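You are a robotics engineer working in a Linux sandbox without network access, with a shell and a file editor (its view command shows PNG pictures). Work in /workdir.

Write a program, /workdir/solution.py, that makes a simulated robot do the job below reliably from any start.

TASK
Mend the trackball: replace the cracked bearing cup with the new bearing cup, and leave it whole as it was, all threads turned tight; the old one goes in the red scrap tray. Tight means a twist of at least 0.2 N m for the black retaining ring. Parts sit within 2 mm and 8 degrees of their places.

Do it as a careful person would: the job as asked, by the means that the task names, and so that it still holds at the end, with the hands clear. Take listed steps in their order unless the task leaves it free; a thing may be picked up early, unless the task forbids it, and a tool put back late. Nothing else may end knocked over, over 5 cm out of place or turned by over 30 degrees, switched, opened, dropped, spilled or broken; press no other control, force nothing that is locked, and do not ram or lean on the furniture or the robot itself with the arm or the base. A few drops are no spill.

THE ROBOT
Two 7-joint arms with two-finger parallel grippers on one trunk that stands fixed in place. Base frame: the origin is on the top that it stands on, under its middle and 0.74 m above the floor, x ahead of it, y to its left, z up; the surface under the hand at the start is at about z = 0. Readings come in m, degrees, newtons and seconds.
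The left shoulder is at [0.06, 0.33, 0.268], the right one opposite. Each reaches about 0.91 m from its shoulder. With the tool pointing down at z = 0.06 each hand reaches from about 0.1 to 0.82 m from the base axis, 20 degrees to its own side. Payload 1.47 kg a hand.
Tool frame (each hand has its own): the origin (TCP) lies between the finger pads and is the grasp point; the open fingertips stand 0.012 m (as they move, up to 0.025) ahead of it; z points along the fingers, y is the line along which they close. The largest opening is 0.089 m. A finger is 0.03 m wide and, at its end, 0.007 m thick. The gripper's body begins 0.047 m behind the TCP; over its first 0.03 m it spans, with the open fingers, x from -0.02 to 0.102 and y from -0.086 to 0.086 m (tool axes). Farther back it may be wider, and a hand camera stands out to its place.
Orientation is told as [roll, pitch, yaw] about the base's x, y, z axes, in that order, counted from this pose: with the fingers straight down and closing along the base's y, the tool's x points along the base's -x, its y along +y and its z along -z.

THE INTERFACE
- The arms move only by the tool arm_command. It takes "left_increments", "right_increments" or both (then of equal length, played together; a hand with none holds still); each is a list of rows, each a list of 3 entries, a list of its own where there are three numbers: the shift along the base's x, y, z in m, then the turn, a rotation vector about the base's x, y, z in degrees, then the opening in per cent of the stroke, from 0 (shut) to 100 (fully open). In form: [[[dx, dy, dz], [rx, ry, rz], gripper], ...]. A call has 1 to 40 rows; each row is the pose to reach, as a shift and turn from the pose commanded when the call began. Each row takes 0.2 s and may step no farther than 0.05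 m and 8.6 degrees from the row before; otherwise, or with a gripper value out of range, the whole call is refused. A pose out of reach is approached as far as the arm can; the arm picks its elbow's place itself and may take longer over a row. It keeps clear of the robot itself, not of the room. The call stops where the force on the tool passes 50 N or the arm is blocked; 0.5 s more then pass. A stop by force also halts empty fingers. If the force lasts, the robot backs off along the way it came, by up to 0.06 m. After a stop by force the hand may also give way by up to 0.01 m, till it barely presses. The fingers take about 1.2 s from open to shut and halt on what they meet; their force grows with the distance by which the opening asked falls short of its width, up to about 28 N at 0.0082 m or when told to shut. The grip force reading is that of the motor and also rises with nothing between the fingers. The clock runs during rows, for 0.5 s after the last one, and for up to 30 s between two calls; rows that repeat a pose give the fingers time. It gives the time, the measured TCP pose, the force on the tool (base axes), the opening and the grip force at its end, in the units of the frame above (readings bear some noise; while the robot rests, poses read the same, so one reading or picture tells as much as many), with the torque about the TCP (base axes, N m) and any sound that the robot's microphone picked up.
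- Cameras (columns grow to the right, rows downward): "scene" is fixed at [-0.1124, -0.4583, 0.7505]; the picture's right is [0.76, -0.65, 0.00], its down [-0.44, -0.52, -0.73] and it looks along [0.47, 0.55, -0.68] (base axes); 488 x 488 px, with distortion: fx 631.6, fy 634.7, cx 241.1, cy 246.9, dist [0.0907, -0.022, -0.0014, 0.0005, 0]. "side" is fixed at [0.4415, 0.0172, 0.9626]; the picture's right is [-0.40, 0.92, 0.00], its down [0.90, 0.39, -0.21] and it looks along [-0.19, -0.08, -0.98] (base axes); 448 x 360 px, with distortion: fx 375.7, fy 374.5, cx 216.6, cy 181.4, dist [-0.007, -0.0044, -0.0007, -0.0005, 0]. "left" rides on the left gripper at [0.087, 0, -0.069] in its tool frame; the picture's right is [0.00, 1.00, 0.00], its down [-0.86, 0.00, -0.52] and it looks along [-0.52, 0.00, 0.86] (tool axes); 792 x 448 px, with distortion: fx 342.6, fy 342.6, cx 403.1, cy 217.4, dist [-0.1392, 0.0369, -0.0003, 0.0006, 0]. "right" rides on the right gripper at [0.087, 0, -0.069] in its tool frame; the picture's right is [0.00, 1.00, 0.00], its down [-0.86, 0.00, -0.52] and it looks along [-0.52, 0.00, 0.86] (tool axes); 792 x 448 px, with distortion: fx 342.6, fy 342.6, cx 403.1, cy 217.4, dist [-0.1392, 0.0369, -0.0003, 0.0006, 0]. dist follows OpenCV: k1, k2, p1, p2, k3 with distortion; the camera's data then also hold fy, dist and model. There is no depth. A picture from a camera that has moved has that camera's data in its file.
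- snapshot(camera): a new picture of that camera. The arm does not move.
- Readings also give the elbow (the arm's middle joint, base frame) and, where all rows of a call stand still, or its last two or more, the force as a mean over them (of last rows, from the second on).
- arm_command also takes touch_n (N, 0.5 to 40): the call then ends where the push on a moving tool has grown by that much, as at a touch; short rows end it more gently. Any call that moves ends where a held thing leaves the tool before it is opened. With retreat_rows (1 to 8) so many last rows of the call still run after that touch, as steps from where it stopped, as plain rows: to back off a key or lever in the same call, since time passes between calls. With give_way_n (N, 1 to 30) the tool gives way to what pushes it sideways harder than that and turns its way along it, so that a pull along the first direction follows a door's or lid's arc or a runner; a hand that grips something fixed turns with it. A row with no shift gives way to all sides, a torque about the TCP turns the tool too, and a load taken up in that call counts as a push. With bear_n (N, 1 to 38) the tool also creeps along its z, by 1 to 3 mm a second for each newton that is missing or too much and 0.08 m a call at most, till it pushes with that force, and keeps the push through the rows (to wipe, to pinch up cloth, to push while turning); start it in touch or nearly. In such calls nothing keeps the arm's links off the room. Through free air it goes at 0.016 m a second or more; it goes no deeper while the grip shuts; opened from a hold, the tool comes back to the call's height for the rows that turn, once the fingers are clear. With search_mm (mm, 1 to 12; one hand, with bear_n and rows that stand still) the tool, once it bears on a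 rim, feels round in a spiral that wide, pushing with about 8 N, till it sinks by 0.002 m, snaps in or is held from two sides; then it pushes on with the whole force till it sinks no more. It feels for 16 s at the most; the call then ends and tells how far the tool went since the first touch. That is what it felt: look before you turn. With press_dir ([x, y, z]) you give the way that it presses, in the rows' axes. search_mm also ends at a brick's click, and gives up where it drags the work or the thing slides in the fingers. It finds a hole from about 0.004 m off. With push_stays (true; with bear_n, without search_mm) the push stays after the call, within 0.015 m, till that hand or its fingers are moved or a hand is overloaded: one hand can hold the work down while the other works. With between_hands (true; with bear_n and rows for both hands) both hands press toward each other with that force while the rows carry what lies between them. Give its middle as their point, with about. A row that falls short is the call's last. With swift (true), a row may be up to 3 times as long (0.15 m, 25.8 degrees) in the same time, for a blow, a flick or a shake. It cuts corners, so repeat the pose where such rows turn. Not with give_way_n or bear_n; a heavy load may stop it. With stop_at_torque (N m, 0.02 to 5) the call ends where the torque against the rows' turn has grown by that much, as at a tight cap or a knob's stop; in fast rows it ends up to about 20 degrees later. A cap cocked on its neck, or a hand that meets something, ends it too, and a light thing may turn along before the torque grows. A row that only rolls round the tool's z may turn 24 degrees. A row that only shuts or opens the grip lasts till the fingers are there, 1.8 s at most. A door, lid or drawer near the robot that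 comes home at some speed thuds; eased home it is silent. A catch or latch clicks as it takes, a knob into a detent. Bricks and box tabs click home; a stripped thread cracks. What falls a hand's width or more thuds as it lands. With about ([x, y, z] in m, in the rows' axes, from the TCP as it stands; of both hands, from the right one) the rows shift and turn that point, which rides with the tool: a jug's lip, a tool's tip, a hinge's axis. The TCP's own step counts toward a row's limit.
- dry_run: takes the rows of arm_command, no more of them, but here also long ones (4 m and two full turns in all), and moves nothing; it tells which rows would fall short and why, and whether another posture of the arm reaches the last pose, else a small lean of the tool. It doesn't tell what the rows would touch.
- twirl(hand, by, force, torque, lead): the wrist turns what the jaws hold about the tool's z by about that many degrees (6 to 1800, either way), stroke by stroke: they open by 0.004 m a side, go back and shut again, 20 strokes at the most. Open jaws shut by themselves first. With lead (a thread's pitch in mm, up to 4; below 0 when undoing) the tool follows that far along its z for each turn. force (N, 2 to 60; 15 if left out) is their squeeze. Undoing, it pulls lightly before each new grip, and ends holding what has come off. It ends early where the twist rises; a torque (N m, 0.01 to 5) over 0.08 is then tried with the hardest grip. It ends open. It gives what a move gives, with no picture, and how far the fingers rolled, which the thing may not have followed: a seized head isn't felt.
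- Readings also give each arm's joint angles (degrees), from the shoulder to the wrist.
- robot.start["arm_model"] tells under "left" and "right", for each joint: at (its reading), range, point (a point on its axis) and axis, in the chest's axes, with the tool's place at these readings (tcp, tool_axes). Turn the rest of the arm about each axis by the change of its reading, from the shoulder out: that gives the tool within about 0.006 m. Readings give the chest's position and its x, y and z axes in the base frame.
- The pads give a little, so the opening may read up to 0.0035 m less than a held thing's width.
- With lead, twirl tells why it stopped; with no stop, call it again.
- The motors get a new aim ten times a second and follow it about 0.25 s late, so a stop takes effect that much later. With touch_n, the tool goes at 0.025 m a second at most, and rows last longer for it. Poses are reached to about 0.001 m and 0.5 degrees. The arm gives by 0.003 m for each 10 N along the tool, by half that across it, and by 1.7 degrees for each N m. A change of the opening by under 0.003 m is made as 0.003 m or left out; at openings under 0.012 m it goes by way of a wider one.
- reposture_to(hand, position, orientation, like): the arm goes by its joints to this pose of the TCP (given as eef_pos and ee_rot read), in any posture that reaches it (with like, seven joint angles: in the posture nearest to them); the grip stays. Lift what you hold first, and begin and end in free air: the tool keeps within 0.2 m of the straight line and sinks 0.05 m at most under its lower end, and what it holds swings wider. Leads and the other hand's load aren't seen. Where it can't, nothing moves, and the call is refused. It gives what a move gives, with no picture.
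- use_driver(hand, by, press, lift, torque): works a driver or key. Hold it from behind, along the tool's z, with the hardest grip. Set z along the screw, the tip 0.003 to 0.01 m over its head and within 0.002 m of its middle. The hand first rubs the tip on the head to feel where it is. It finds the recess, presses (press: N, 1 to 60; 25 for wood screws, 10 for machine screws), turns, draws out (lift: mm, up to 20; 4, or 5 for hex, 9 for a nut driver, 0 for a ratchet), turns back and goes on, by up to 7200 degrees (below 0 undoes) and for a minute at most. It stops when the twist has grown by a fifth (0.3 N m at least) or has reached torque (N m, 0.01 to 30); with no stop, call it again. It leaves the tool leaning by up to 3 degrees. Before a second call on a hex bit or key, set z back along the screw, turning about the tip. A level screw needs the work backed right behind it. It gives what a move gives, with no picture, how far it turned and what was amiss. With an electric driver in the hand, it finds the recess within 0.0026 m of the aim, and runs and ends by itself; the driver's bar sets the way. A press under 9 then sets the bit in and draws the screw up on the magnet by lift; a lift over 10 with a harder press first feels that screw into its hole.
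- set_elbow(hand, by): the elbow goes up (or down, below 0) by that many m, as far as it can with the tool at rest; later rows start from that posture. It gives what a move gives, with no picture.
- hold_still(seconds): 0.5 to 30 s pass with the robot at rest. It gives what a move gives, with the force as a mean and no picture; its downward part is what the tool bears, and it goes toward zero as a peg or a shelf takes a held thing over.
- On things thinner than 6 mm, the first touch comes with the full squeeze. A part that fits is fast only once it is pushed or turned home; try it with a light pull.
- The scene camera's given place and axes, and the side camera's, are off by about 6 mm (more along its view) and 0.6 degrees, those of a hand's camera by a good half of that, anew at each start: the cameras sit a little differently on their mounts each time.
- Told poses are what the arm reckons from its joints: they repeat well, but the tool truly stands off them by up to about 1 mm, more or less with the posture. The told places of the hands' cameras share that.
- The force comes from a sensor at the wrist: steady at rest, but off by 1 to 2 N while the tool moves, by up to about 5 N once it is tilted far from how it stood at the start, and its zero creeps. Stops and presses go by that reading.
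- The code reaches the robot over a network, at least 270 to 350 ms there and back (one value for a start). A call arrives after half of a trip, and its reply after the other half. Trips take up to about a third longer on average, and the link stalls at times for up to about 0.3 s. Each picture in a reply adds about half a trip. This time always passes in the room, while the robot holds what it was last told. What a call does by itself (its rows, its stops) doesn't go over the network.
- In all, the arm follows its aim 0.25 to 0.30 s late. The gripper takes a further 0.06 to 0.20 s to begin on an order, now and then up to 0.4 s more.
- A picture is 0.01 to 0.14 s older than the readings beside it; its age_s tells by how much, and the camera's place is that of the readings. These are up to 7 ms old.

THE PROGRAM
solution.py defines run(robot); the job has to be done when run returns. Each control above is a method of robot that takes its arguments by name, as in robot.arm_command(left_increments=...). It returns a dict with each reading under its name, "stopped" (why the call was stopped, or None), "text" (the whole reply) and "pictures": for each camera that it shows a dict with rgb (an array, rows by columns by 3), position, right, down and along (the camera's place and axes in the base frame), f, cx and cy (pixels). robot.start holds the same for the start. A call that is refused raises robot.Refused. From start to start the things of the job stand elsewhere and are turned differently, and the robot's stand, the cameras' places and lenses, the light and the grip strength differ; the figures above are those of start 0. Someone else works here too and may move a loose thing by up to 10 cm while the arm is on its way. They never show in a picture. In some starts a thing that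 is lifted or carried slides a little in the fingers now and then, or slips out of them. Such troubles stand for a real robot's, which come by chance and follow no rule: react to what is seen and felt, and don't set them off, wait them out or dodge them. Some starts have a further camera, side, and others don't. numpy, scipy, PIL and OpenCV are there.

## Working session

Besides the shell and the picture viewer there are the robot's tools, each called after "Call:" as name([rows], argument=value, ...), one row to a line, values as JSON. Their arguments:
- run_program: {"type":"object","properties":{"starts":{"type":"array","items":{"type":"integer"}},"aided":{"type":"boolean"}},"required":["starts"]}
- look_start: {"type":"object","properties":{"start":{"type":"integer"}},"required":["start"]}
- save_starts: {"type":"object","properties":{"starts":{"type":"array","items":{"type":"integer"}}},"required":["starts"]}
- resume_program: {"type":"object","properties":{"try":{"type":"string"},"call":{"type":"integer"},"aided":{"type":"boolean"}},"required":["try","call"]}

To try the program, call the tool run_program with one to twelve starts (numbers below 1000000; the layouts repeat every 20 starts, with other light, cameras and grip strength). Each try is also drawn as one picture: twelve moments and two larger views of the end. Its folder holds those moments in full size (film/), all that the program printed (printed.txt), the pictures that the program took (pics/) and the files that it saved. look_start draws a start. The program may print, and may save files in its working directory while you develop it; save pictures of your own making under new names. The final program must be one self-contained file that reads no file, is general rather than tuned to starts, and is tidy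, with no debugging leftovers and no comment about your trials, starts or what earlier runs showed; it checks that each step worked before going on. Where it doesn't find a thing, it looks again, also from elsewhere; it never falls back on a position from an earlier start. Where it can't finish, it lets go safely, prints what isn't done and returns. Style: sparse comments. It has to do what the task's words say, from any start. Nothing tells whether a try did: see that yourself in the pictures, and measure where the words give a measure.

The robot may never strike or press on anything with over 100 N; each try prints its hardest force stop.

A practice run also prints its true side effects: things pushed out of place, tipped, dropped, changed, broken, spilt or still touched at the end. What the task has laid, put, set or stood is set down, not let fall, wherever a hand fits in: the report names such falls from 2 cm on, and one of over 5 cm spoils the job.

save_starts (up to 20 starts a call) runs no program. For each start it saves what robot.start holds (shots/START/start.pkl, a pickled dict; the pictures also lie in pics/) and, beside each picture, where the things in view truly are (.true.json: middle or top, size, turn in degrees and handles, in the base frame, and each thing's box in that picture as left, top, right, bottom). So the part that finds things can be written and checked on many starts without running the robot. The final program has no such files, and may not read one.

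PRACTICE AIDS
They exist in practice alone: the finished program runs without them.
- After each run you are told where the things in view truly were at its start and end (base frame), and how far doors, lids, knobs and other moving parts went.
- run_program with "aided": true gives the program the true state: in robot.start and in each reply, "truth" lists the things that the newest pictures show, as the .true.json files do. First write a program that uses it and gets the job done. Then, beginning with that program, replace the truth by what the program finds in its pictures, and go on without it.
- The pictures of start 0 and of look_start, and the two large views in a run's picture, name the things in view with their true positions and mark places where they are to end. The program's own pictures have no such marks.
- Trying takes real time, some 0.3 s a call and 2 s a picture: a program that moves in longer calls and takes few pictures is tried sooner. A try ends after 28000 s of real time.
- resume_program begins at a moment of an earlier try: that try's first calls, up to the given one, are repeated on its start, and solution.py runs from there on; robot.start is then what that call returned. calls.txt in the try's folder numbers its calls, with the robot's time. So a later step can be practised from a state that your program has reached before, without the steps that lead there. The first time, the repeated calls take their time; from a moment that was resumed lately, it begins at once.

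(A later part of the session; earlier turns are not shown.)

```bash
cd /workdir && cat runs/014_start7/out.txt | sed 's/ F\[/ F[/' | cut -c1-230 | awk 'NR<=400' | grep -v '^  #[0-9]* arm_c  t' 
```

```text
> take_stock
  #5 SNAP new=([0.314, -0.121, 0.021], 137.0, 0) ball=([0.245, 0.0, 0.049], -90.0, 0) ring=([0.245, 0.0, 0.043], -90.0, 0) old=([0.245, 0.0, 0.035], -90.0, 0) house=([0.245, 0.0, 0.024], -90.0, 0) board=([0.255, 0.0, 0.009], -90.0
= search [Pose([0.25, -0.002, 0.043] tilt [0.0, 0.0] q 0.67)]
  #7 SNAP
  #9 SNAP
  #11 SNAP
= mount [-0.0002, -0.0065, 0.0068, -0.0024, -0.0002, -0.0002] [0.96, 0.79, 0.81]
= locate retaining ring -> Pose([0.2442, -0.0002, 0.043] tilt [-0.0, 0.0] q 0.79)
  #13 SNAP
= tray -> [[0.2012, -0.2062, 0.014], [0.112, 0.086], 90]
  #15 SNAP
= search [Pose([0.2842, 0.1258, 0.01] tilt [0.0, 0.0] q 1.00), Pose([0.1722, -0.2562, 0.01] tilt [0.0, 0.0] q 0.59), Pose([0.2362, -0.2562, 0.01] tilt [0.0, 0.0] q 0.59)]
  #17 SNAP
> find new cup
  #19 SNAP
= tray -> [[0.2012, -0.2052, 0.014], [0.114, 0.086], 90]
= search [Pose([0.3202, -0.1242, 0.0105] tilt [0.0, 0.0] q 0.96), Pose([0.2542, 0.0038, 0.0205] tilt [0.0, 0.0] q 0.44), Pose([0.4602, 0.1118, 0.0205] tilt [0.0, 0.0] q 0.35)]
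  #21 SNAP
= locate new cup -> Pose([0.3131, -0.1209, 0.0205] tilt [-0.0, 0.0] q 0.82)
= find new cup -> Pose([0.3131, -0.1209, 0.0205] tilt [-0.0, 0.0] q 0.82)
> take_ring_off
> find retaining ring
  #23 SNAP
= locate retaining ring -> Pose([0.2444, -0.0001, 0.043] tilt [-0.0, 0.0] q 0.73)
= find retaining ring -> Pose([0.2444, -0.0001, 0.043] tilt [-0.0, 0.0] q 0.73)
= bead_angle -> -37.19
> grasp retaining ring Pose([0.2444, -0.0001, 0.043] tilt [-0.0, 0.0] q 0.73)
  #28 arm_c {'touch_n': 5} t51.2 p[0.2446, -0.0007, 0.0558] r[0.0, 0.0, 0.4] F[-0.1, -0.3, -0.2] w0.0701 g0.2 J[90, 2, -29, 147, 1, 30, -121]
  #33 twirl {'hand': 'right', 'by': -720, 'force': 30, 'torque': 1.0, 'lead': np.float64(-2.0)} t101.6 p[0.245, 0.0, 0.0655] r[-0.2, 0.2, 30.0] F[0.0, 0.1, -0.3] w0.0583 g27.1 J[53, 0, 6, 147, 0, 32, -149] fingers rolled: -570.0 s
> park
> set_down [0.2502, 0.1858, 0.023]
  #41 arm_c {'touch_n': 3} t115.0 p[0.2501, 0.1855, 0.0361] r[-0.4, 0.0, -0.5] F[-0.2, -0.3, 1.0] w0.0583 g27.2 J[61, 30, 9, 109, -7, 41, -104] stopped in row 1 (right hand): the force on the tool changed by as much as was asked; 
= set_down -> 0.0001
  #45 SNAP ball=([0.245, 0.0, 0.049], -89.0, 0) ring=([0.25, 0.186, 0.023], 89.0, 0) old=([0.245, 0.0, 0.035], -89.0, 0) house=([0.245, 0.0, 0.024], -89.0, 0)
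= locate retaining ring -> Pose([0.2491, 0.1855, 0.023] tilt [-0.0, -0.0] q 0.93)
= park -> Pose([0.2491, 0.1855, 0.023] tilt [-0.0, -0.0] q 0.93)
> take_ball_out
> find ball
  #47 SNAP
= locate ball -> Pose([0.2454, -0.0003, 0.049] tilt [0.0, 0.0] q 0.63)
= find ball -> Pose([0.2454, -0.0003, 0.049] tilt [0.0, 0.0] q 0.63)
= bead_angle -> -54.72
> grasp ball Pose([0.2454, -0.0003, 0.049] tilt [0.0, 0.0] q 0.63)
  #52 arm_c {'touch_n': 5} t130.5 p[0.2448, -0.001, 0.0706] r[0.1, 0.3, 0.1] F[-0.3, -0.1, 0.1] w0.0432 g0.1 J[47, 0, 12, 147, 0, 33, -120]
> park
> set_down [0.2846, 0.1247, 0.029]
  #59 arm_c {'touch_n': 3} t142.0 p[0.2849, 0.125, 0.0505] r[-0.1, -0.2, 0.0] F[0.2, -0.3, 0.5] w0.034 g27.9 J[54, 22, 10, 119, -6, 38, -111] stopped in row 1 (right hand): the force on the tool changed by as much as was asked; th
= set_down -> 0
  #63 SNAP ball=([0.285, 0.125, 0.029], -90.0, 2)
= locate ball -> Pose([0.2846, 0.125, 0.029] tilt [0.0, 0.0] q 0.98)
= park -> Pose([0.2846, 0.125, 0.029] tilt [0.0, 0.0] q 0.98)
> scrap_old_cup
  #65 SNAP
= tray -> [[0.2022, -0.2052, 0.014], [0.114, 0.084], 90]
> find cracked cup
  #67 SNAP
= locate cracked cup -> Pose([0.244, -0.0003, 0.0345] tilt [-0.0, 0.0] q 0.74)
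= find cracked cup -> Pose([0.244, -0.0003, 0.0345] tilt [-0.0, 0.0] q 0.74)
= bead_angle -> 30.02
= bead_angle -> 30.02
> grasp cracked cup Pose([0.244, -0.0003, 0.0345] tilt [-0.0, 0.0] q 0.74)
  #69 arm_c {'touch_n': 5} t157.2 p[0.2439, -0.0001, 0.0616] r[-0.1, 0.0, -0.1] F[0.0, 0.3, 0.3] w0.0504 g0.1 J[49, 0, 11, 147, 0, 31, -118]
> set_down [0.2022, -0.2052, 0.0245]
  #77 arm_c {'touch_n': 3} t170.4 p[0.2031, -0.2055, 0.0515] r[-0.1, 0.0, -0.1] F[0.0, 0.4, 1.1] w0.042 g26.7 J[83, -67, -67, 178, -67, 68, -97] stopped in row 1 (right hand): the force on the tool changed by as much as was asked;
= set_down -> -0.0005
  #81 set_e {'hand': 'right', 'by': 0.15} t176.4 p[0.2374, -0.2054, 0.1001] r[0.0, 0.2, 0.0] F[0.0, 0.1, -0.3] w0.0499 g0.0 J[43, -44, -10, 175, -10, 49, -138] right hand out of reach, approached as far as the arm can: row 1
  #82 SNAP old=([0.204, -0.206, 0.025], -89.0, 0)
= locate cracked cup -> Pose([0.2029, -0.2066, 0.0245] tilt [-0.0, 0.0] q 0.73)
  #84 SNAP
= tray -> [[0.2012, -0.2052, 0.014], [0.114, 0.086], 90]
> fit_new_cup
  #86 SNAP
> find new cup
  #88 SNAP
= locate new cup -> Pose([0.3133, -0.121, 0.0205] tilt [-0.0, 0.0] q 0.84)
= find new cup -> Pose([0.3133, -0.121, 0.0205] tilt [-0.0, 0.0] q 0.84)
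= bead_angle -> 17.98
> grasp new cup Pose([0.3133, -0.121, 0.0205] tilt [-0.0, 0.0] q 0.84)
  #90 arm_c {'touch_n': 5} t190.1 p[0.3135, -0.1213, 0.0482] r[0.1, 0.0, 0.0] F[0.3, 0.2, -0.1] w0.0499 g0.0 J[45, -5, -6, 157, -1, 27, -139]
> press_home 12.04
> set_down [0.244, -0.0004, 0.0345] 12.04
  #98 arm_c {'touch_n': 3} t202.6 p[0.2442, -0.0008, 0.0624] r[0.0, -0.4, 12.1] F[-0.1, -0.1, 1.2] w0.0408 g27.7 J[55, 0, 5, 148, 0, 31, -130] stopped in row 1 (right hand): the force on the tool changed by as much as was asked; t
= set_down -> 0.0004
  #99 arm_c {'bear_n': 6} t204.4 p[0.2444, -0.0005, 0.0624] r[0.0, -0.4, 12.1] F[-1.1, -1.7, 5.5] w0.0408 g28.1 J[55, 0, 5, 147, 0, 31, -130]
= press_home -> 0.0004
  #103 SNAP new=([0.245, 0.0, 0.035], 149.0, 0)
= locate new cup -> Pose([0.2438, -0.0004, 0.0345] tilt [-0.0, 0.0] q 0.74)
> put_ball_back
> find ball
  #105 SNAP
= locate ball -> Pose([0.2846, 0.125, 0.029] tilt [0.0, 0.0] q 0.97)
= find ball -> Pose([0.2846, 0.125, 0.029] tilt [0.0, 0.0] q 0.97)
= bead_angle -> 7.196
> grasp ball Pose([0.2846, 0.125, 0.029] tilt [0.0, 0.0] q 0.97)
  #110 arm_c {'touch_n': 5} t221.1 p[0.285, 0.125, 0.0499] r[0.2, 0.1, -0.1] F[0.0, 0.1, -0.1] w0.0432 g0.1 J[56, 22, 7, 119, -4, 37, -113]
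> set_down [0.244, -0.0004, 0.049]
  #118 arm_c {'touch_n': 3} t233.7 p[0.2446, -0.0, 0.0713] r[0.4, 0.1, 0.1] F[0.3, -0.5, 0.5] w0.034 g28.0 J[54, 0, 6, 147, 0, 32, -120] stopped in row 1 (right hand): the force on the tool changed by as much as was asked; the com
= set_down -> 0.0008
  #122 SNAP ball=([0.245, 0.0, 0.049], -90.0, 2)
= locate ball -> Pose([0.2449, 0.0001, 0.049] tilt [0.0, 0.0] q 0.67)
> screw_ring_on
> find retaining ring
  #124 SNAP
= locate retaining ring -> Pose([0.2492, 0.1857, 0.023] tilt [-0.0, -0.0] q 0.94)
= find retaining ring -> Pose([0.2492, 0.1857, 0.023] tilt [-0.0, -0.0] q 0.94)
= bead_angle -> 53.13
> grasp retaining ring Pose([0.2492, 0.1857, 0.023] tilt [-0.0, -0.0] q 0.94)
  #127 arm_c {'touch_n': 5} t246.7 p[0.2489, 0.1857, 0.0354] r[-0.2, 0.1, -0.1] F[0.2, 0.1, 0.1] w0.0703 g0.1 J[62, 30, 8, 109, -6, 40, -105]
> press_home
> set_down [0.244, -0.0004, 0.043] 0
  #133 arm_c {'touch_n': 3} t257.2 p[0.2441, -0.0001, 0.0598] r[0.0, 0.2, 0.0] F[0.1, 0.6, 0.9] w0.0583 g26.8 J[51, 1, 9, 147, 0, 31, -119] stopped in row 1 (right hand): the force on the tool changed by as much as was asked; the 
= set_down -> 0.0038
  #134 arm_c {'bear_n': 6} t259.0 p[0.2441, -0.0001, 0.0598] r[0.0, 0.2, 0.0] F[-1.0, -1.2, 5.4] w0.0583 g27.0 J[51, 1, 9, 147, 0, 31, -119]
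= press_home -> 0.0038
  #135 twirl {'hand': 'right', 'by': 1080, 'force': 30, 'torque': 0.4, 'lead': np.float64(2.0)} t299.5 p[0.2447, 0.0001, 0.0567] r[-0.1, 0.0, -137.7] F[0.2, 0.2, 0.0] w0.0727 g0.0 J[40, 1, 19, 147, -1, 30, 19] fingers rolled: 539.
  #139 SNAP new=([0.245, 0.0, 0.035], 148.0, 0) ball=([0.245, 0.0, 0.049], -92.0, 2) ring=([0.245, 0.0, 0.043], -93.0, 0) house=([0.245, 0.0, 0.024], -91.0, 0)
= locate retaining ring -> Pose([0.2442, -0.0004, 0.043] tilt [-0.0, 0.0] q 0.76)
> check_scrap
  #141 SNAP
= tray -> [[0.202, -0.2054, 0.014], [0.114, 0.084], 90]
> find cracked cup
  #143 SNAP
= locate cracked cup -> Pose([0.2031, -0.2063, 0.0245] tilt [-0.0, 0.0] q 0.75)
= find cracked cup -> Pose([0.2031, -0.2063, 0.0245] tilt [-0.0, 0.0] q 0.75)
> recover
```

View /workdir/runs/014_start7/film.png

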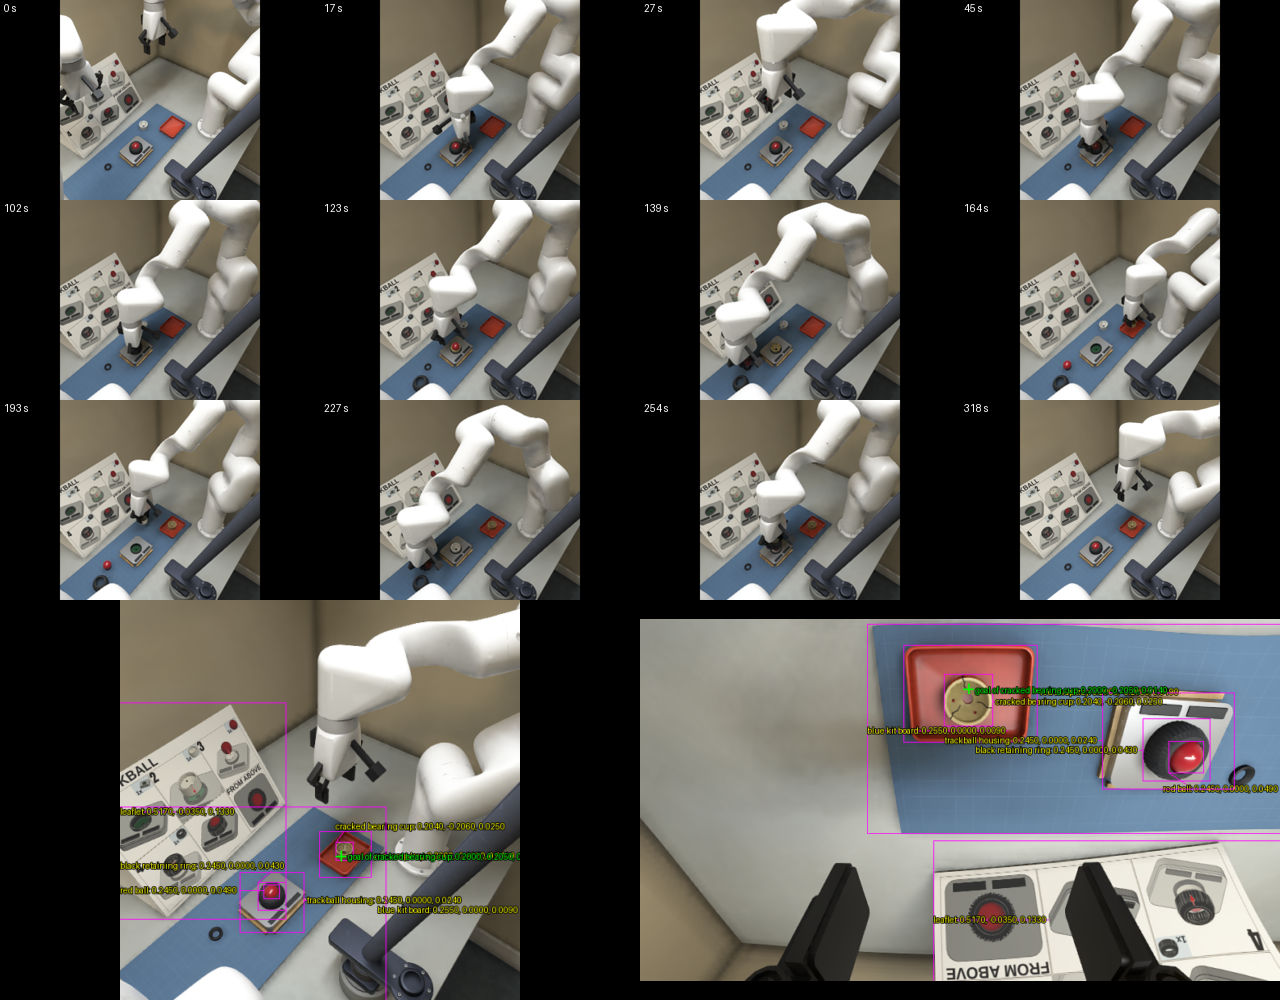

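Call:
run_program(starts=[21,22,23,24,25,26,28,29,30,31,32,33], aided=true)

```text
start 21: the program ran to its end; ended at 311 s after 142 calls; force stops 0; side effects: none; picture: runs/015_start21/film.png
truly, at the start (base frame, m): new bearing cup middle [0.293, -0.099, 0.021], turned -54.0 degrees; red ball middle [0.245, 0.1, 0.049], turned -90.0 degrees; black retaining ring middle [0.245, 0.1, 0.043], turned -90.0 degrees; scrap tray top [0.2, -0.105, 0.014], turned -90.0 degrees; leaflet middle [0.52, 0.155, 0.133], turned -88.0 degrees; trackball housing middle [0.245, 0.1, 0.024], turned -90.0 degrees; red scrap tray middle [0.2, -0.105, 0.019], turned -90.0 degrees; blue kit board middle [0.255, 0.1, 0.009], turned -90.0 degrees
truly, at the end (base frame, m): new bearing cup middle [0.245, 0.1, 0.035], turned -86.0 degrees; red ball middle [0.245, 0.1, 0.049], turned -93.0 degrees; black retaining ring middle [0.245, 0.1, 0.043], turned -33.0 degrees; cracked bearing cup middle [0.201, -0.103, 0.025], turned -89.0 degrees; scrap tray top [0.2, -0.105, 0.014], turned -90.0 degrees; red scrap tray middle [0.2, -0.105, 0.019], turned -90.0 degrees; trackball housing middle [0.245, 0.1, 0.024], turned -91.0 degrees; blue kit board middle [0.255, 0.1, 0.009], turned -90.0 degrees; leaflet middle [0.52, 0.155, 0.133], turned -88.0 degrees; second keyboard half middle [0.198, 0.737, 0.021], turned -90.0 degrees
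The trackball is mended.

start 22: the program ran to its end; ended at 326 s after 150 calls; force stops 0; side effects: none; picture: runs/015_start22/film.png
truly, at the start (base frame, m): new bearing cup middle [0.344, -0.148, 0.021], turned -146.0 degrees; red ball middle [0.295, 0.05, 0.049], turned -90.0 degrees; black retaining ring middle [0.295, 0.05, 0.043], turned -90.0 degrees; scrap tray top [0.25, -0.155, 0.014], turned -90.0 degrees; leaflet middle [0.555, -0.057, 0.133], turned -90.0 degrees; trackball housing middle [0.295, 0.05, 0.024], turned -90.0 degrees; red scrap tray middle [0.25, -0.155, 0.019], turned -90.0 degrees; blue kit board middle [0.305, 0.05, 0.009], turned -90.0 degrees
truly, at the end (base frame, m): new bearing cup middle [0.295, 0.05, 0.035], turned 149.0 degrees; red ball middle [0.295, 0.05, 0.049], turned -93.0 degrees; black retaining ring middle [0.295, 0.05, 0.043], turned -32.0 degrees; cracked bearing cup middle [0.25, -0.152, 0.025], turned -89.0 degrees; scrap tray top [0.25, -0.155, 0.014], turned -90.0 degrees; red scrap tray middle [0.25, -0.155, 0.019], turned -90.0 degrees; trackball housing middle [0.295, 0.05, 0.024], turned -91.0 degrees; blue kit board middle [0.305, 0.05, 0.009], turned -90.0 degrees; leaflet middle [0.555, -0.057, 0.133], turned -90.0 degrees; second keyboard half middle [0.248, 0.687, 0.021], turned -90.0 degrees
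The trackball is mended.

start 23: the program ran to its end; ended at 338 s after 150 calls; force stops 0; side effects: none; picture: runs/015_start23/film.png
truly, at the start (base frame, m): new bearing cup middle [0.403, -0.05, 0.021], turned -68.0 degrees; red ball middle [0.295, 0.1, 0.049], turned -90.0 degrees; black retaining ring middle [0.295, 0.1, 0.043], turned -90.0 degrees; cracked bearing cup middle [0.295, 0.1, 0.035], turned -90.0 degrees; scrap tray top [0.25, -0.105, 0.014], turned -90.0 degrees; leaflet middle [0.558, 0.041, 0.133], turned -91.0 degrees; red scrap tray middle [0.25, -0.105, 0.019], turned -90.0 degrees; trackball housing middle [0.295, 0.1, 0.024], turned -90.0 degrees; blue kit board middle [0.305, 0.1, 0.009], turned -90.0 degrees
truly, at the end (base frame, m): new bearing cup middle [0.294, 0.1, 0.035], turned -92.0 degrees; red ball middle [0.294, 0.1, 0.049], turned -93.0 degrees; black retaining ring middle [0.295, 0.1, 0.043], turned -93.0 degrees; cracked bearing cup middle [0.25, -0.106, 0.025], turned -89.0 degrees; scrap tray top [0.25, -0.105, 0.014], turned -90.0 degrees; red scrap tray middle [0.25, -0.105, 0.019], turned -90.0 degrees; trackball housing middle [0.295, 0.1, 0.024], turned -91.0 degrees; blue kit board middle [0.305, 0.1, 0.009], turned -90.0 degrees; leaflet middle [0.558, 0.041, 0.133], turned -91.0 degrees; second keyboard half middle [0.248, 0.737, 0.021], turned -90.0 degrees
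The trackball is mended.

start 24: the program ran to its end; ended at 329 s after 154 calls; force stops 0; side effects: none; picture: runs/015_start24/film.png
truly, at the start (base frame, m): new bearing cup middle [0.285, -0.059, 0.021], turned -90.0 degrees; red ball middle [0.245, 0.15, 0.049], turned -90.0 degrees; black retaining ring middle [0.245, 0.15, 0.043], turned -90.0 degrees; cracked bearing cup middle [0.245, 0.15, 0.035], turned -90.0 degrees; scrap tray top [0.2, -0.055, 0.014], turned -90.0 degrees; leaflet middle [0.537, 0.117, 0.133], turned -96.0 degrees; trackball housing middle [0.245, 0.15, 0.024], turned -90.0 degrees; blue kit board middle [0.255, 0.15, 0.009], turned -90.0 degrees; red scrap tray middle [0.2, -0.055, 0.019], turned -90.0 degrees
truly, at the end (base frame, m): new bearing cup middle [0.245, 0.15, 0.035], turned -91.0 degrees; red ball middle [0.245, 0.15, 0.049], turned -90.0 degrees; black retaining ring middle [0.245, 0.15, 0.043], turned -93.0 degrees; cracked bearing cup middle [0.199, -0.056, 0.025], turned -89.0 degrees; scrap tray top [0.2, -0.055, 0.014], turned -90.0 degrees; red scrap tray middle [0.2, -0.055, 0.019], turned -90.0 degrees; trackball housing middle [0.245, 0.15, 0.024], turned -91.0 degrees; blue kit board middle [0.255, 0.15, 0.009], turned -90.0 degrees; leaflet middle [0.537, 0.117, 0.133], turned -96.0 degrees
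The trackball is mended.

start 25: the program ran to its end; ended at 322 s after 146 calls; force stops 0; side effects: none; picture: runs/015_start25/film.png
truly, at the start (base frame, m): new bearing cup middle [0.302, -0.06, 0.021], turned -46.0 degrees; red ball middle [0.245, 0.1, 0.049], turned -90.0 degrees; black retaining ring middle [0.245, 0.1, 0.043], turned -90.0 degrees; scrap tray top [0.2, -0.105, 0.014], turned -90.0 degrees; leaflet middle [0.558, 0.002, 0.133], turned -89.0 degrees; red scrap tray middle [0.2, -0.105, 0.019], turned -90.0 degrees; trackball housing middle [0.245, 0.1, 0.024], turned -90.0 degrees; blue kit board middle [0.255, 0.1, 0.009], turned -90.0 degrees
truly, at the end (base frame, m): new bearing cup middle [0.244, 0.1, 0.035], turned -92.0 degrees; red ball middle [0.244, 0.1, 0.049], turned -95.0 degrees; black retaining ring middle [0.245, 0.1, 0.043], turned -92.0 degrees; cracked bearing cup middle [0.2, -0.104, 0.025], turned -89.0 degrees; scrap tray top [0.2, -0.105, 0.014], turned -90.0 degrees; red scrap tray middle [0.2, -0.105, 0.019], turned -90.0 degrees; trackball housing middle [0.245, 0.1, 0.024], turned -91.0 degrees; blue kit board middle [0.255, 0.1, 0.009], turned -90.0 degrees; leaflet middle [0.558, 0.002, 0.133], turned -89.0 degrees; second keyboard half middle [0.198, 0.737, 0.021], turned -90.0 degrees
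The trackball is mended.

start 26: the program ran to its end; ended at 373 s after 164 calls; force stops 0; side effects: none; picture: runs/015_start26/film.png
truly, at the start (base frame, m): new bearing cup middle [0.428, -0.028, 0.018], turned -179.0 degrees; red ball middle [0.295, 0.05, 0.049], turned -90.0 degrees; black retaining ring middle [0.295, 0.05, 0.043], turned -90.0 degrees; scrap tray top [0.269, -0.093, 0.014], turned -52.0 degrees; trackball housing middle [0.295, 0.05, 0.024], turned -90.0 degrees; leaflet middle [0.587, -0.051, 0.133], turned -89.0 degrees; blue kit board middle [0.305, 0.05, 0.009], turned -90.0 degrees; red scrap tray middle [0.269, -0.093, 0.019], turned -52.0 degrees
truly, at the end (base frame, m): new bearing cup middle [0.295, 0.05, 0.035], turned 149.0 degrees; red ball middle [0.295, 0.05, 0.049], turned -91.0 degrees; black retaining ring middle [0.295, 0.05, 0.043], turned -93.0 degrees; cracked bearing cup middle [0.27, -0.091, 0.025], turned -89.0 degrees; scrap tray top [0.269, -0.093, 0.014], turned -52.0 degrees; red scrap tray middle [0.269, -0.093, 0.019], turned -52.0 degrees; trackball housing middle [0.295, 0.05, 0.024], turned -91.0 degrees; blue kit board middle [0.305, 0.05, 0.009], turned -90.0 degrees; leaflet middle [0.587, -0.051, 0.133], turned -89.0 degrees
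The trackball is mended.

start 28: the program ran to its end; ended at 364 s after 147 calls; force stops 0; side effects: none; picture: runs/015_start28/film.png
truly, at the start (base frame, m): new bearing cup middle [0.308, -0.086, 0.021], turned -21.0 degrees; red ball middle [0.245, 0.1, 0.049], turned -90.0 degrees; black retaining ring middle [0.245, 0.1, 0.043], turned -90.0 degrees; scrap tray top [0.194, -0.05, 0.014], turned -62.0 degrees; leaflet middle [0.529, 0.054, 0.133], turned -87.0 degrees; trackball housing middle [0.245, 0.1, 0.024], turned -90.0 degrees; blue kit board middle [0.255, 0.1, 0.009], turned -90.0 degrees; red scrap tray middle [0.194, -0.05, 0.019], turned -62.0 degrees
truly, at the end (base frame, m): new bearing cup middle [0.245, 0.1, 0.035], turned -87.0 degrees; red ball middle [0.245, 0.1, 0.049], turned -93.0 degrees; black retaining ring middle [0.245, 0.1, 0.043], turned -93.0 degrees; cracked bearing cup middle [0.195, -0.05, 0.025], turned -81.0 degrees; scrap tray top [0.194, -0.05, 0.014], turned -62.0 degrees; red scrap tray middle [0.194, -0.05, 0.019], turned -62.0 degrees; trackball housing middle [0.245, 0.1, 0.024], turned -91.0 degrees; blue kit board middle [0.255, 0.1, 0.009], turned -90.0 degrees; leaflet middle [0.529, 0.054, 0.133], turned -87.0 degrees; second keyboard half middle [0.198, 0.737, 0.021], turned -90.0 degrees
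The trackball is mended.

start 29: the program ran to its end; ended at 324 s after 146 calls; force stops 0; side effects: none; picture: runs/015_start29/film.png
truly, at the start (base frame, m): new bearing cup middle [0.385, -0.058, 0.021], turned -106.0 degrees; red ball middle [0.295, 0.05, 0.049], turned -90.0 degrees; black retaining ring middle [0.295, 0.05, 0.043], turned -90.0 degrees; scrap tray top [0.25, -0.082, 0.014], turned -167.0 degrees; leaflet middle [0.598, 0.07, 0.133], turned -91.0 degrees; trackball housing middle [0.295, 0.05, 0.024], turned -90.0 degrees; blue kit board middle [0.305, 0.05, 0.009], turned -90.0 degrees; red scrap tray middle [0.25, -0.082, 0.019], turned -167.0 degrees
truly, at the end (base frame, m): new bearing cup middle [0.295, 0.05, 0.035], turned -92.0 degrees; red ball middle [0.295, 0.05, 0.049], turned -94.0 degrees; black retaining ring middle [0.295, 0.05, 0.043], turned -92.0 degrees; cracked bearing cup middle [0.249, -0.082, 0.025], turned -90.0 degrees; scrap tray top [0.25, -0.082, 0.014], turned -167.0 degrees; red scrap tray middle [0.25, -0.082, 0.019], turned -167.0 degrees; trackball housing middle [0.295, 0.05, 0.024], turned -91.0 degrees; blue kit board middle [0.305, 0.05, 0.009], turned -90.0 degrees; leaflet middle [0.598, 0.07, 0.133], turned -91.0 degrees; second keyboard half middle [0.248, 0.687, 0.021], turned -90.0 degrees
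The trackball is mended.

start 30: the program ran to its end; ended at 55 s after 35 calls; force stops 0; side effects: none; picture: runs/015_start30/film.png
truly, at the start (base frame, m): new bearing cup middle [0.321, -0.019, 0.021], turned -53.0 degrees; red ball middle [0.245, 0.2, 0.049], turned -90.0 degrees; black retaining ring middle [0.245, 0.2, 0.043], turned -90.0 degrees; scrap tray top [0.2, -0.005, 0.014], turned -90.0 degrees; leaflet middle [0.54, 0.223, 0.133], turned -91.0 degrees; red scrap tray middle [0.2, -0.005, 0.019], turned -90.0 degrees; trackball housing middle [0.245, 0.2, 0.024], turned -90.0 degrees; blue kit board middle [0.255, 0.2, 0.009], turned -90.0 degrees
truly, at the end (base frame, m): new bearing cup middle [0.321, -0.019, 0.021], turned -53.0 degrees; red ball middle [0.245, 0.2, 0.049], turned -90.0 degrees; black retaining ring middle [0.245, 0.2, 0.043], turned -90.0 degrees; cracked bearing cup middle [0.245, 0.2, 0.035], turned -90.0 degrees; scrap tray top [0.2, -0.005, 0.014], turned -90.0 degrees; trackball housing middle [0.245, 0.2, 0.024], turned -90.0 degrees; blue kit board middle [0.255, 0.2, 0.009], turned -90.0 degrees; leaflet middle [0.54, 0.223, 0.133], turned -91.0 degrees; red scrap tray middle [0.2, -0.005, 0.019], turned -90.0 degrees
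! a place is out of reach
! a place is out of reach
! a place is out of reach
! a place is out of reach
! a place is out of reach
! a place is out of reach
Stopped: a place is out of reach. Not done: find the trackball and its parts; take the ring off; take the ball out; put the cracked cup in the scrap tray; fit the new cup; put the ball back; screw the ring on tight; check that the cracked cup is still in the tray
! a place is out of reach
The hand is not clear: a place is out of reach

start 31: the program ran to its end; ended at 336 s after 159 calls; force stops 0; side effects: none; picture: runs/015_start31/film.png
truly, at the start (base frame, m): new bearing cup middle [0.29, -0.025, 0.021], turned -117.0 degrees; red ball middle [0.245, 0.15, 0.049], turned -90.0 degrees; black retaining ring middle [0.245, 0.15, 0.043], turned -90.0 degrees; scrap tray top [0.2, -0.055, 0.014], turned -90.0 degrees; leaflet middle [0.527, 0.152, 0.133], turned -79.0 degrees; red scrap tray middle [0.2, -0.055, 0.019], turned -90.0 degrees; trackball housing middle [0.245, 0.15, 0.024], turned -90.0 degrees; blue kit board middle [0.255, 0.15, 0.009], turned -90.0 degrees
truly, at the end (base frame, m): new bearing cup middle [0.245, 0.15, 0.035], turned -91.0 degrees; red ball middle [0.245, 0.15, 0.049], turned -90.0 degrees; black retaining ring middle [0.245, 0.15, 0.043], turned -63.0 degrees; cracked bearing cup middle [0.202, -0.054, 0.025], turned -89.0 degrees; scrap tray top [0.2, -0.055, 0.014], turned -90.0 degrees; red scrap tray middle [0.2, -0.055, 0.019], turned -90.0 degrees; trackball housing middle [0.245, 0.15, 0.024], turned -90.0 degrees; blue kit board middle [0.255, 0.15, 0.009], turned -90.0 degrees; leaflet middle [0.527, 0.152, 0.133], turned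 -79.0 degrees
The trackball is mended.

start 32: the program ran to its end; ended at 320 s after 142 calls; force stops 0; side effects: none; picture: runs/015_start32/film.png
truly, at the start (base frame, m): new bearing cup middle [0.357, 0.034, 0.021], turned 155.0 degrees; red ball middle [0.245, 0.1, 0.049], turned -90.0 degrees; black retaining ring middle [0.245, 0.1, 0.043], turned -90.0 degrees; scrap tray top [0.235, -0.1, 0.014], turned -63.0 degrees; leaflet middle [0.516, 0.083, 0.133], turned -87.0 degrees; red scrap tray middle [0.235, -0.1, 0.019], turned -63.0 degrees; trackball housing middle [0.245, 0.1, 0.024], turned -90.0 degrees; blue kit board middle [0.255, 0.1, 0.009], turned -90.0 degrees
truly, at the end (base frame, m): new bearing cup middle [0.245, 0.1, 0.035], turned 150.0 degrees; red ball middle [0.245, 0.1, 0.049], turned -90.0 degrees; black retaining ring middle [0.245, 0.1, 0.043], turned -62.0 degrees; cracked bearing cup middle [0.235, -0.1, 0.025], turned -89.0 degrees; scrap tray top [0.235, -0.1, 0.014], turned -63.0 degrees; red scrap tray middle [0.235, -0.1, 0.019], turned -63.0 degrees; trackball housing middle [0.245, 0.1, 0.024], turned -90.0 degrees; blue kit board middle [0.255, 0.1, 0.009], turned -90.0 degrees; leaflet middle [0.516, 0.083, 0.133], turned -87.0 degrees
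The trackball is mended.

start 33: the program ran to its end; ended at 314 s after 144 calls; force stops 0; side effects: none; picture: runs/015_start33/film.png
truly, at the start (base frame, m): new bearing cup middle [0.408, -0.003, 0.021], turned -86.0 degrees; red ball middle [0.295, 0.05, 0.049], turned -90.0 degrees; black retaining ring middle [0.295, 0.05, 0.043], turned -90.0 degrees; cracked bearing cup middle [0.295, 0.05, 0.035], turned -90.0 degrees; scrap tray top [0.237, -0.081, 0.014], turned 170.0 degrees; leaflet middle [0.573, 0.127, 0.133], turned -84.0 degrees; trackball housing middle [0.295, 0.05, 0.024], turned -90.0 degrees; blue kit board middle [0.305, 0.05, 0.009], turned -90.0 degrees; red scrap tray middle [0.237, -0.081, 0.019], turned 170.0 degrees
truly, at the end (base frame, m): new bearing cup middle [0.295, 0.05, 0.035], turned -91.0 degrees; red ball middle [0.295, 0.05, 0.049], turned -91.0 degrees; black retaining ring middle [0.295, 0.05, 0.043], turned -93.0 degrees; cracked bearing cup middle [0.237, -0.082, 0.025], turned -89.0 degrees; scrap tray top [0.237, -0.081, 0.014], turned 170.0 degrees; red scrap tray middle [0.237, -0.081, 0.019], turned 170.0 degrees; trackball housing middle [0.295, 0.05, 0.024], turned -91.0 degrees; blue kit board middle [0.305, 0.05, 0.009], turned -90.0 degrees; leaflet middle [0.573, 0.127, 0.133], turned -84.0 degrees; second keyboard half middle [0.248, 0.687, 0.021], turned -90.0 degrees
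The trackball is mended.
```

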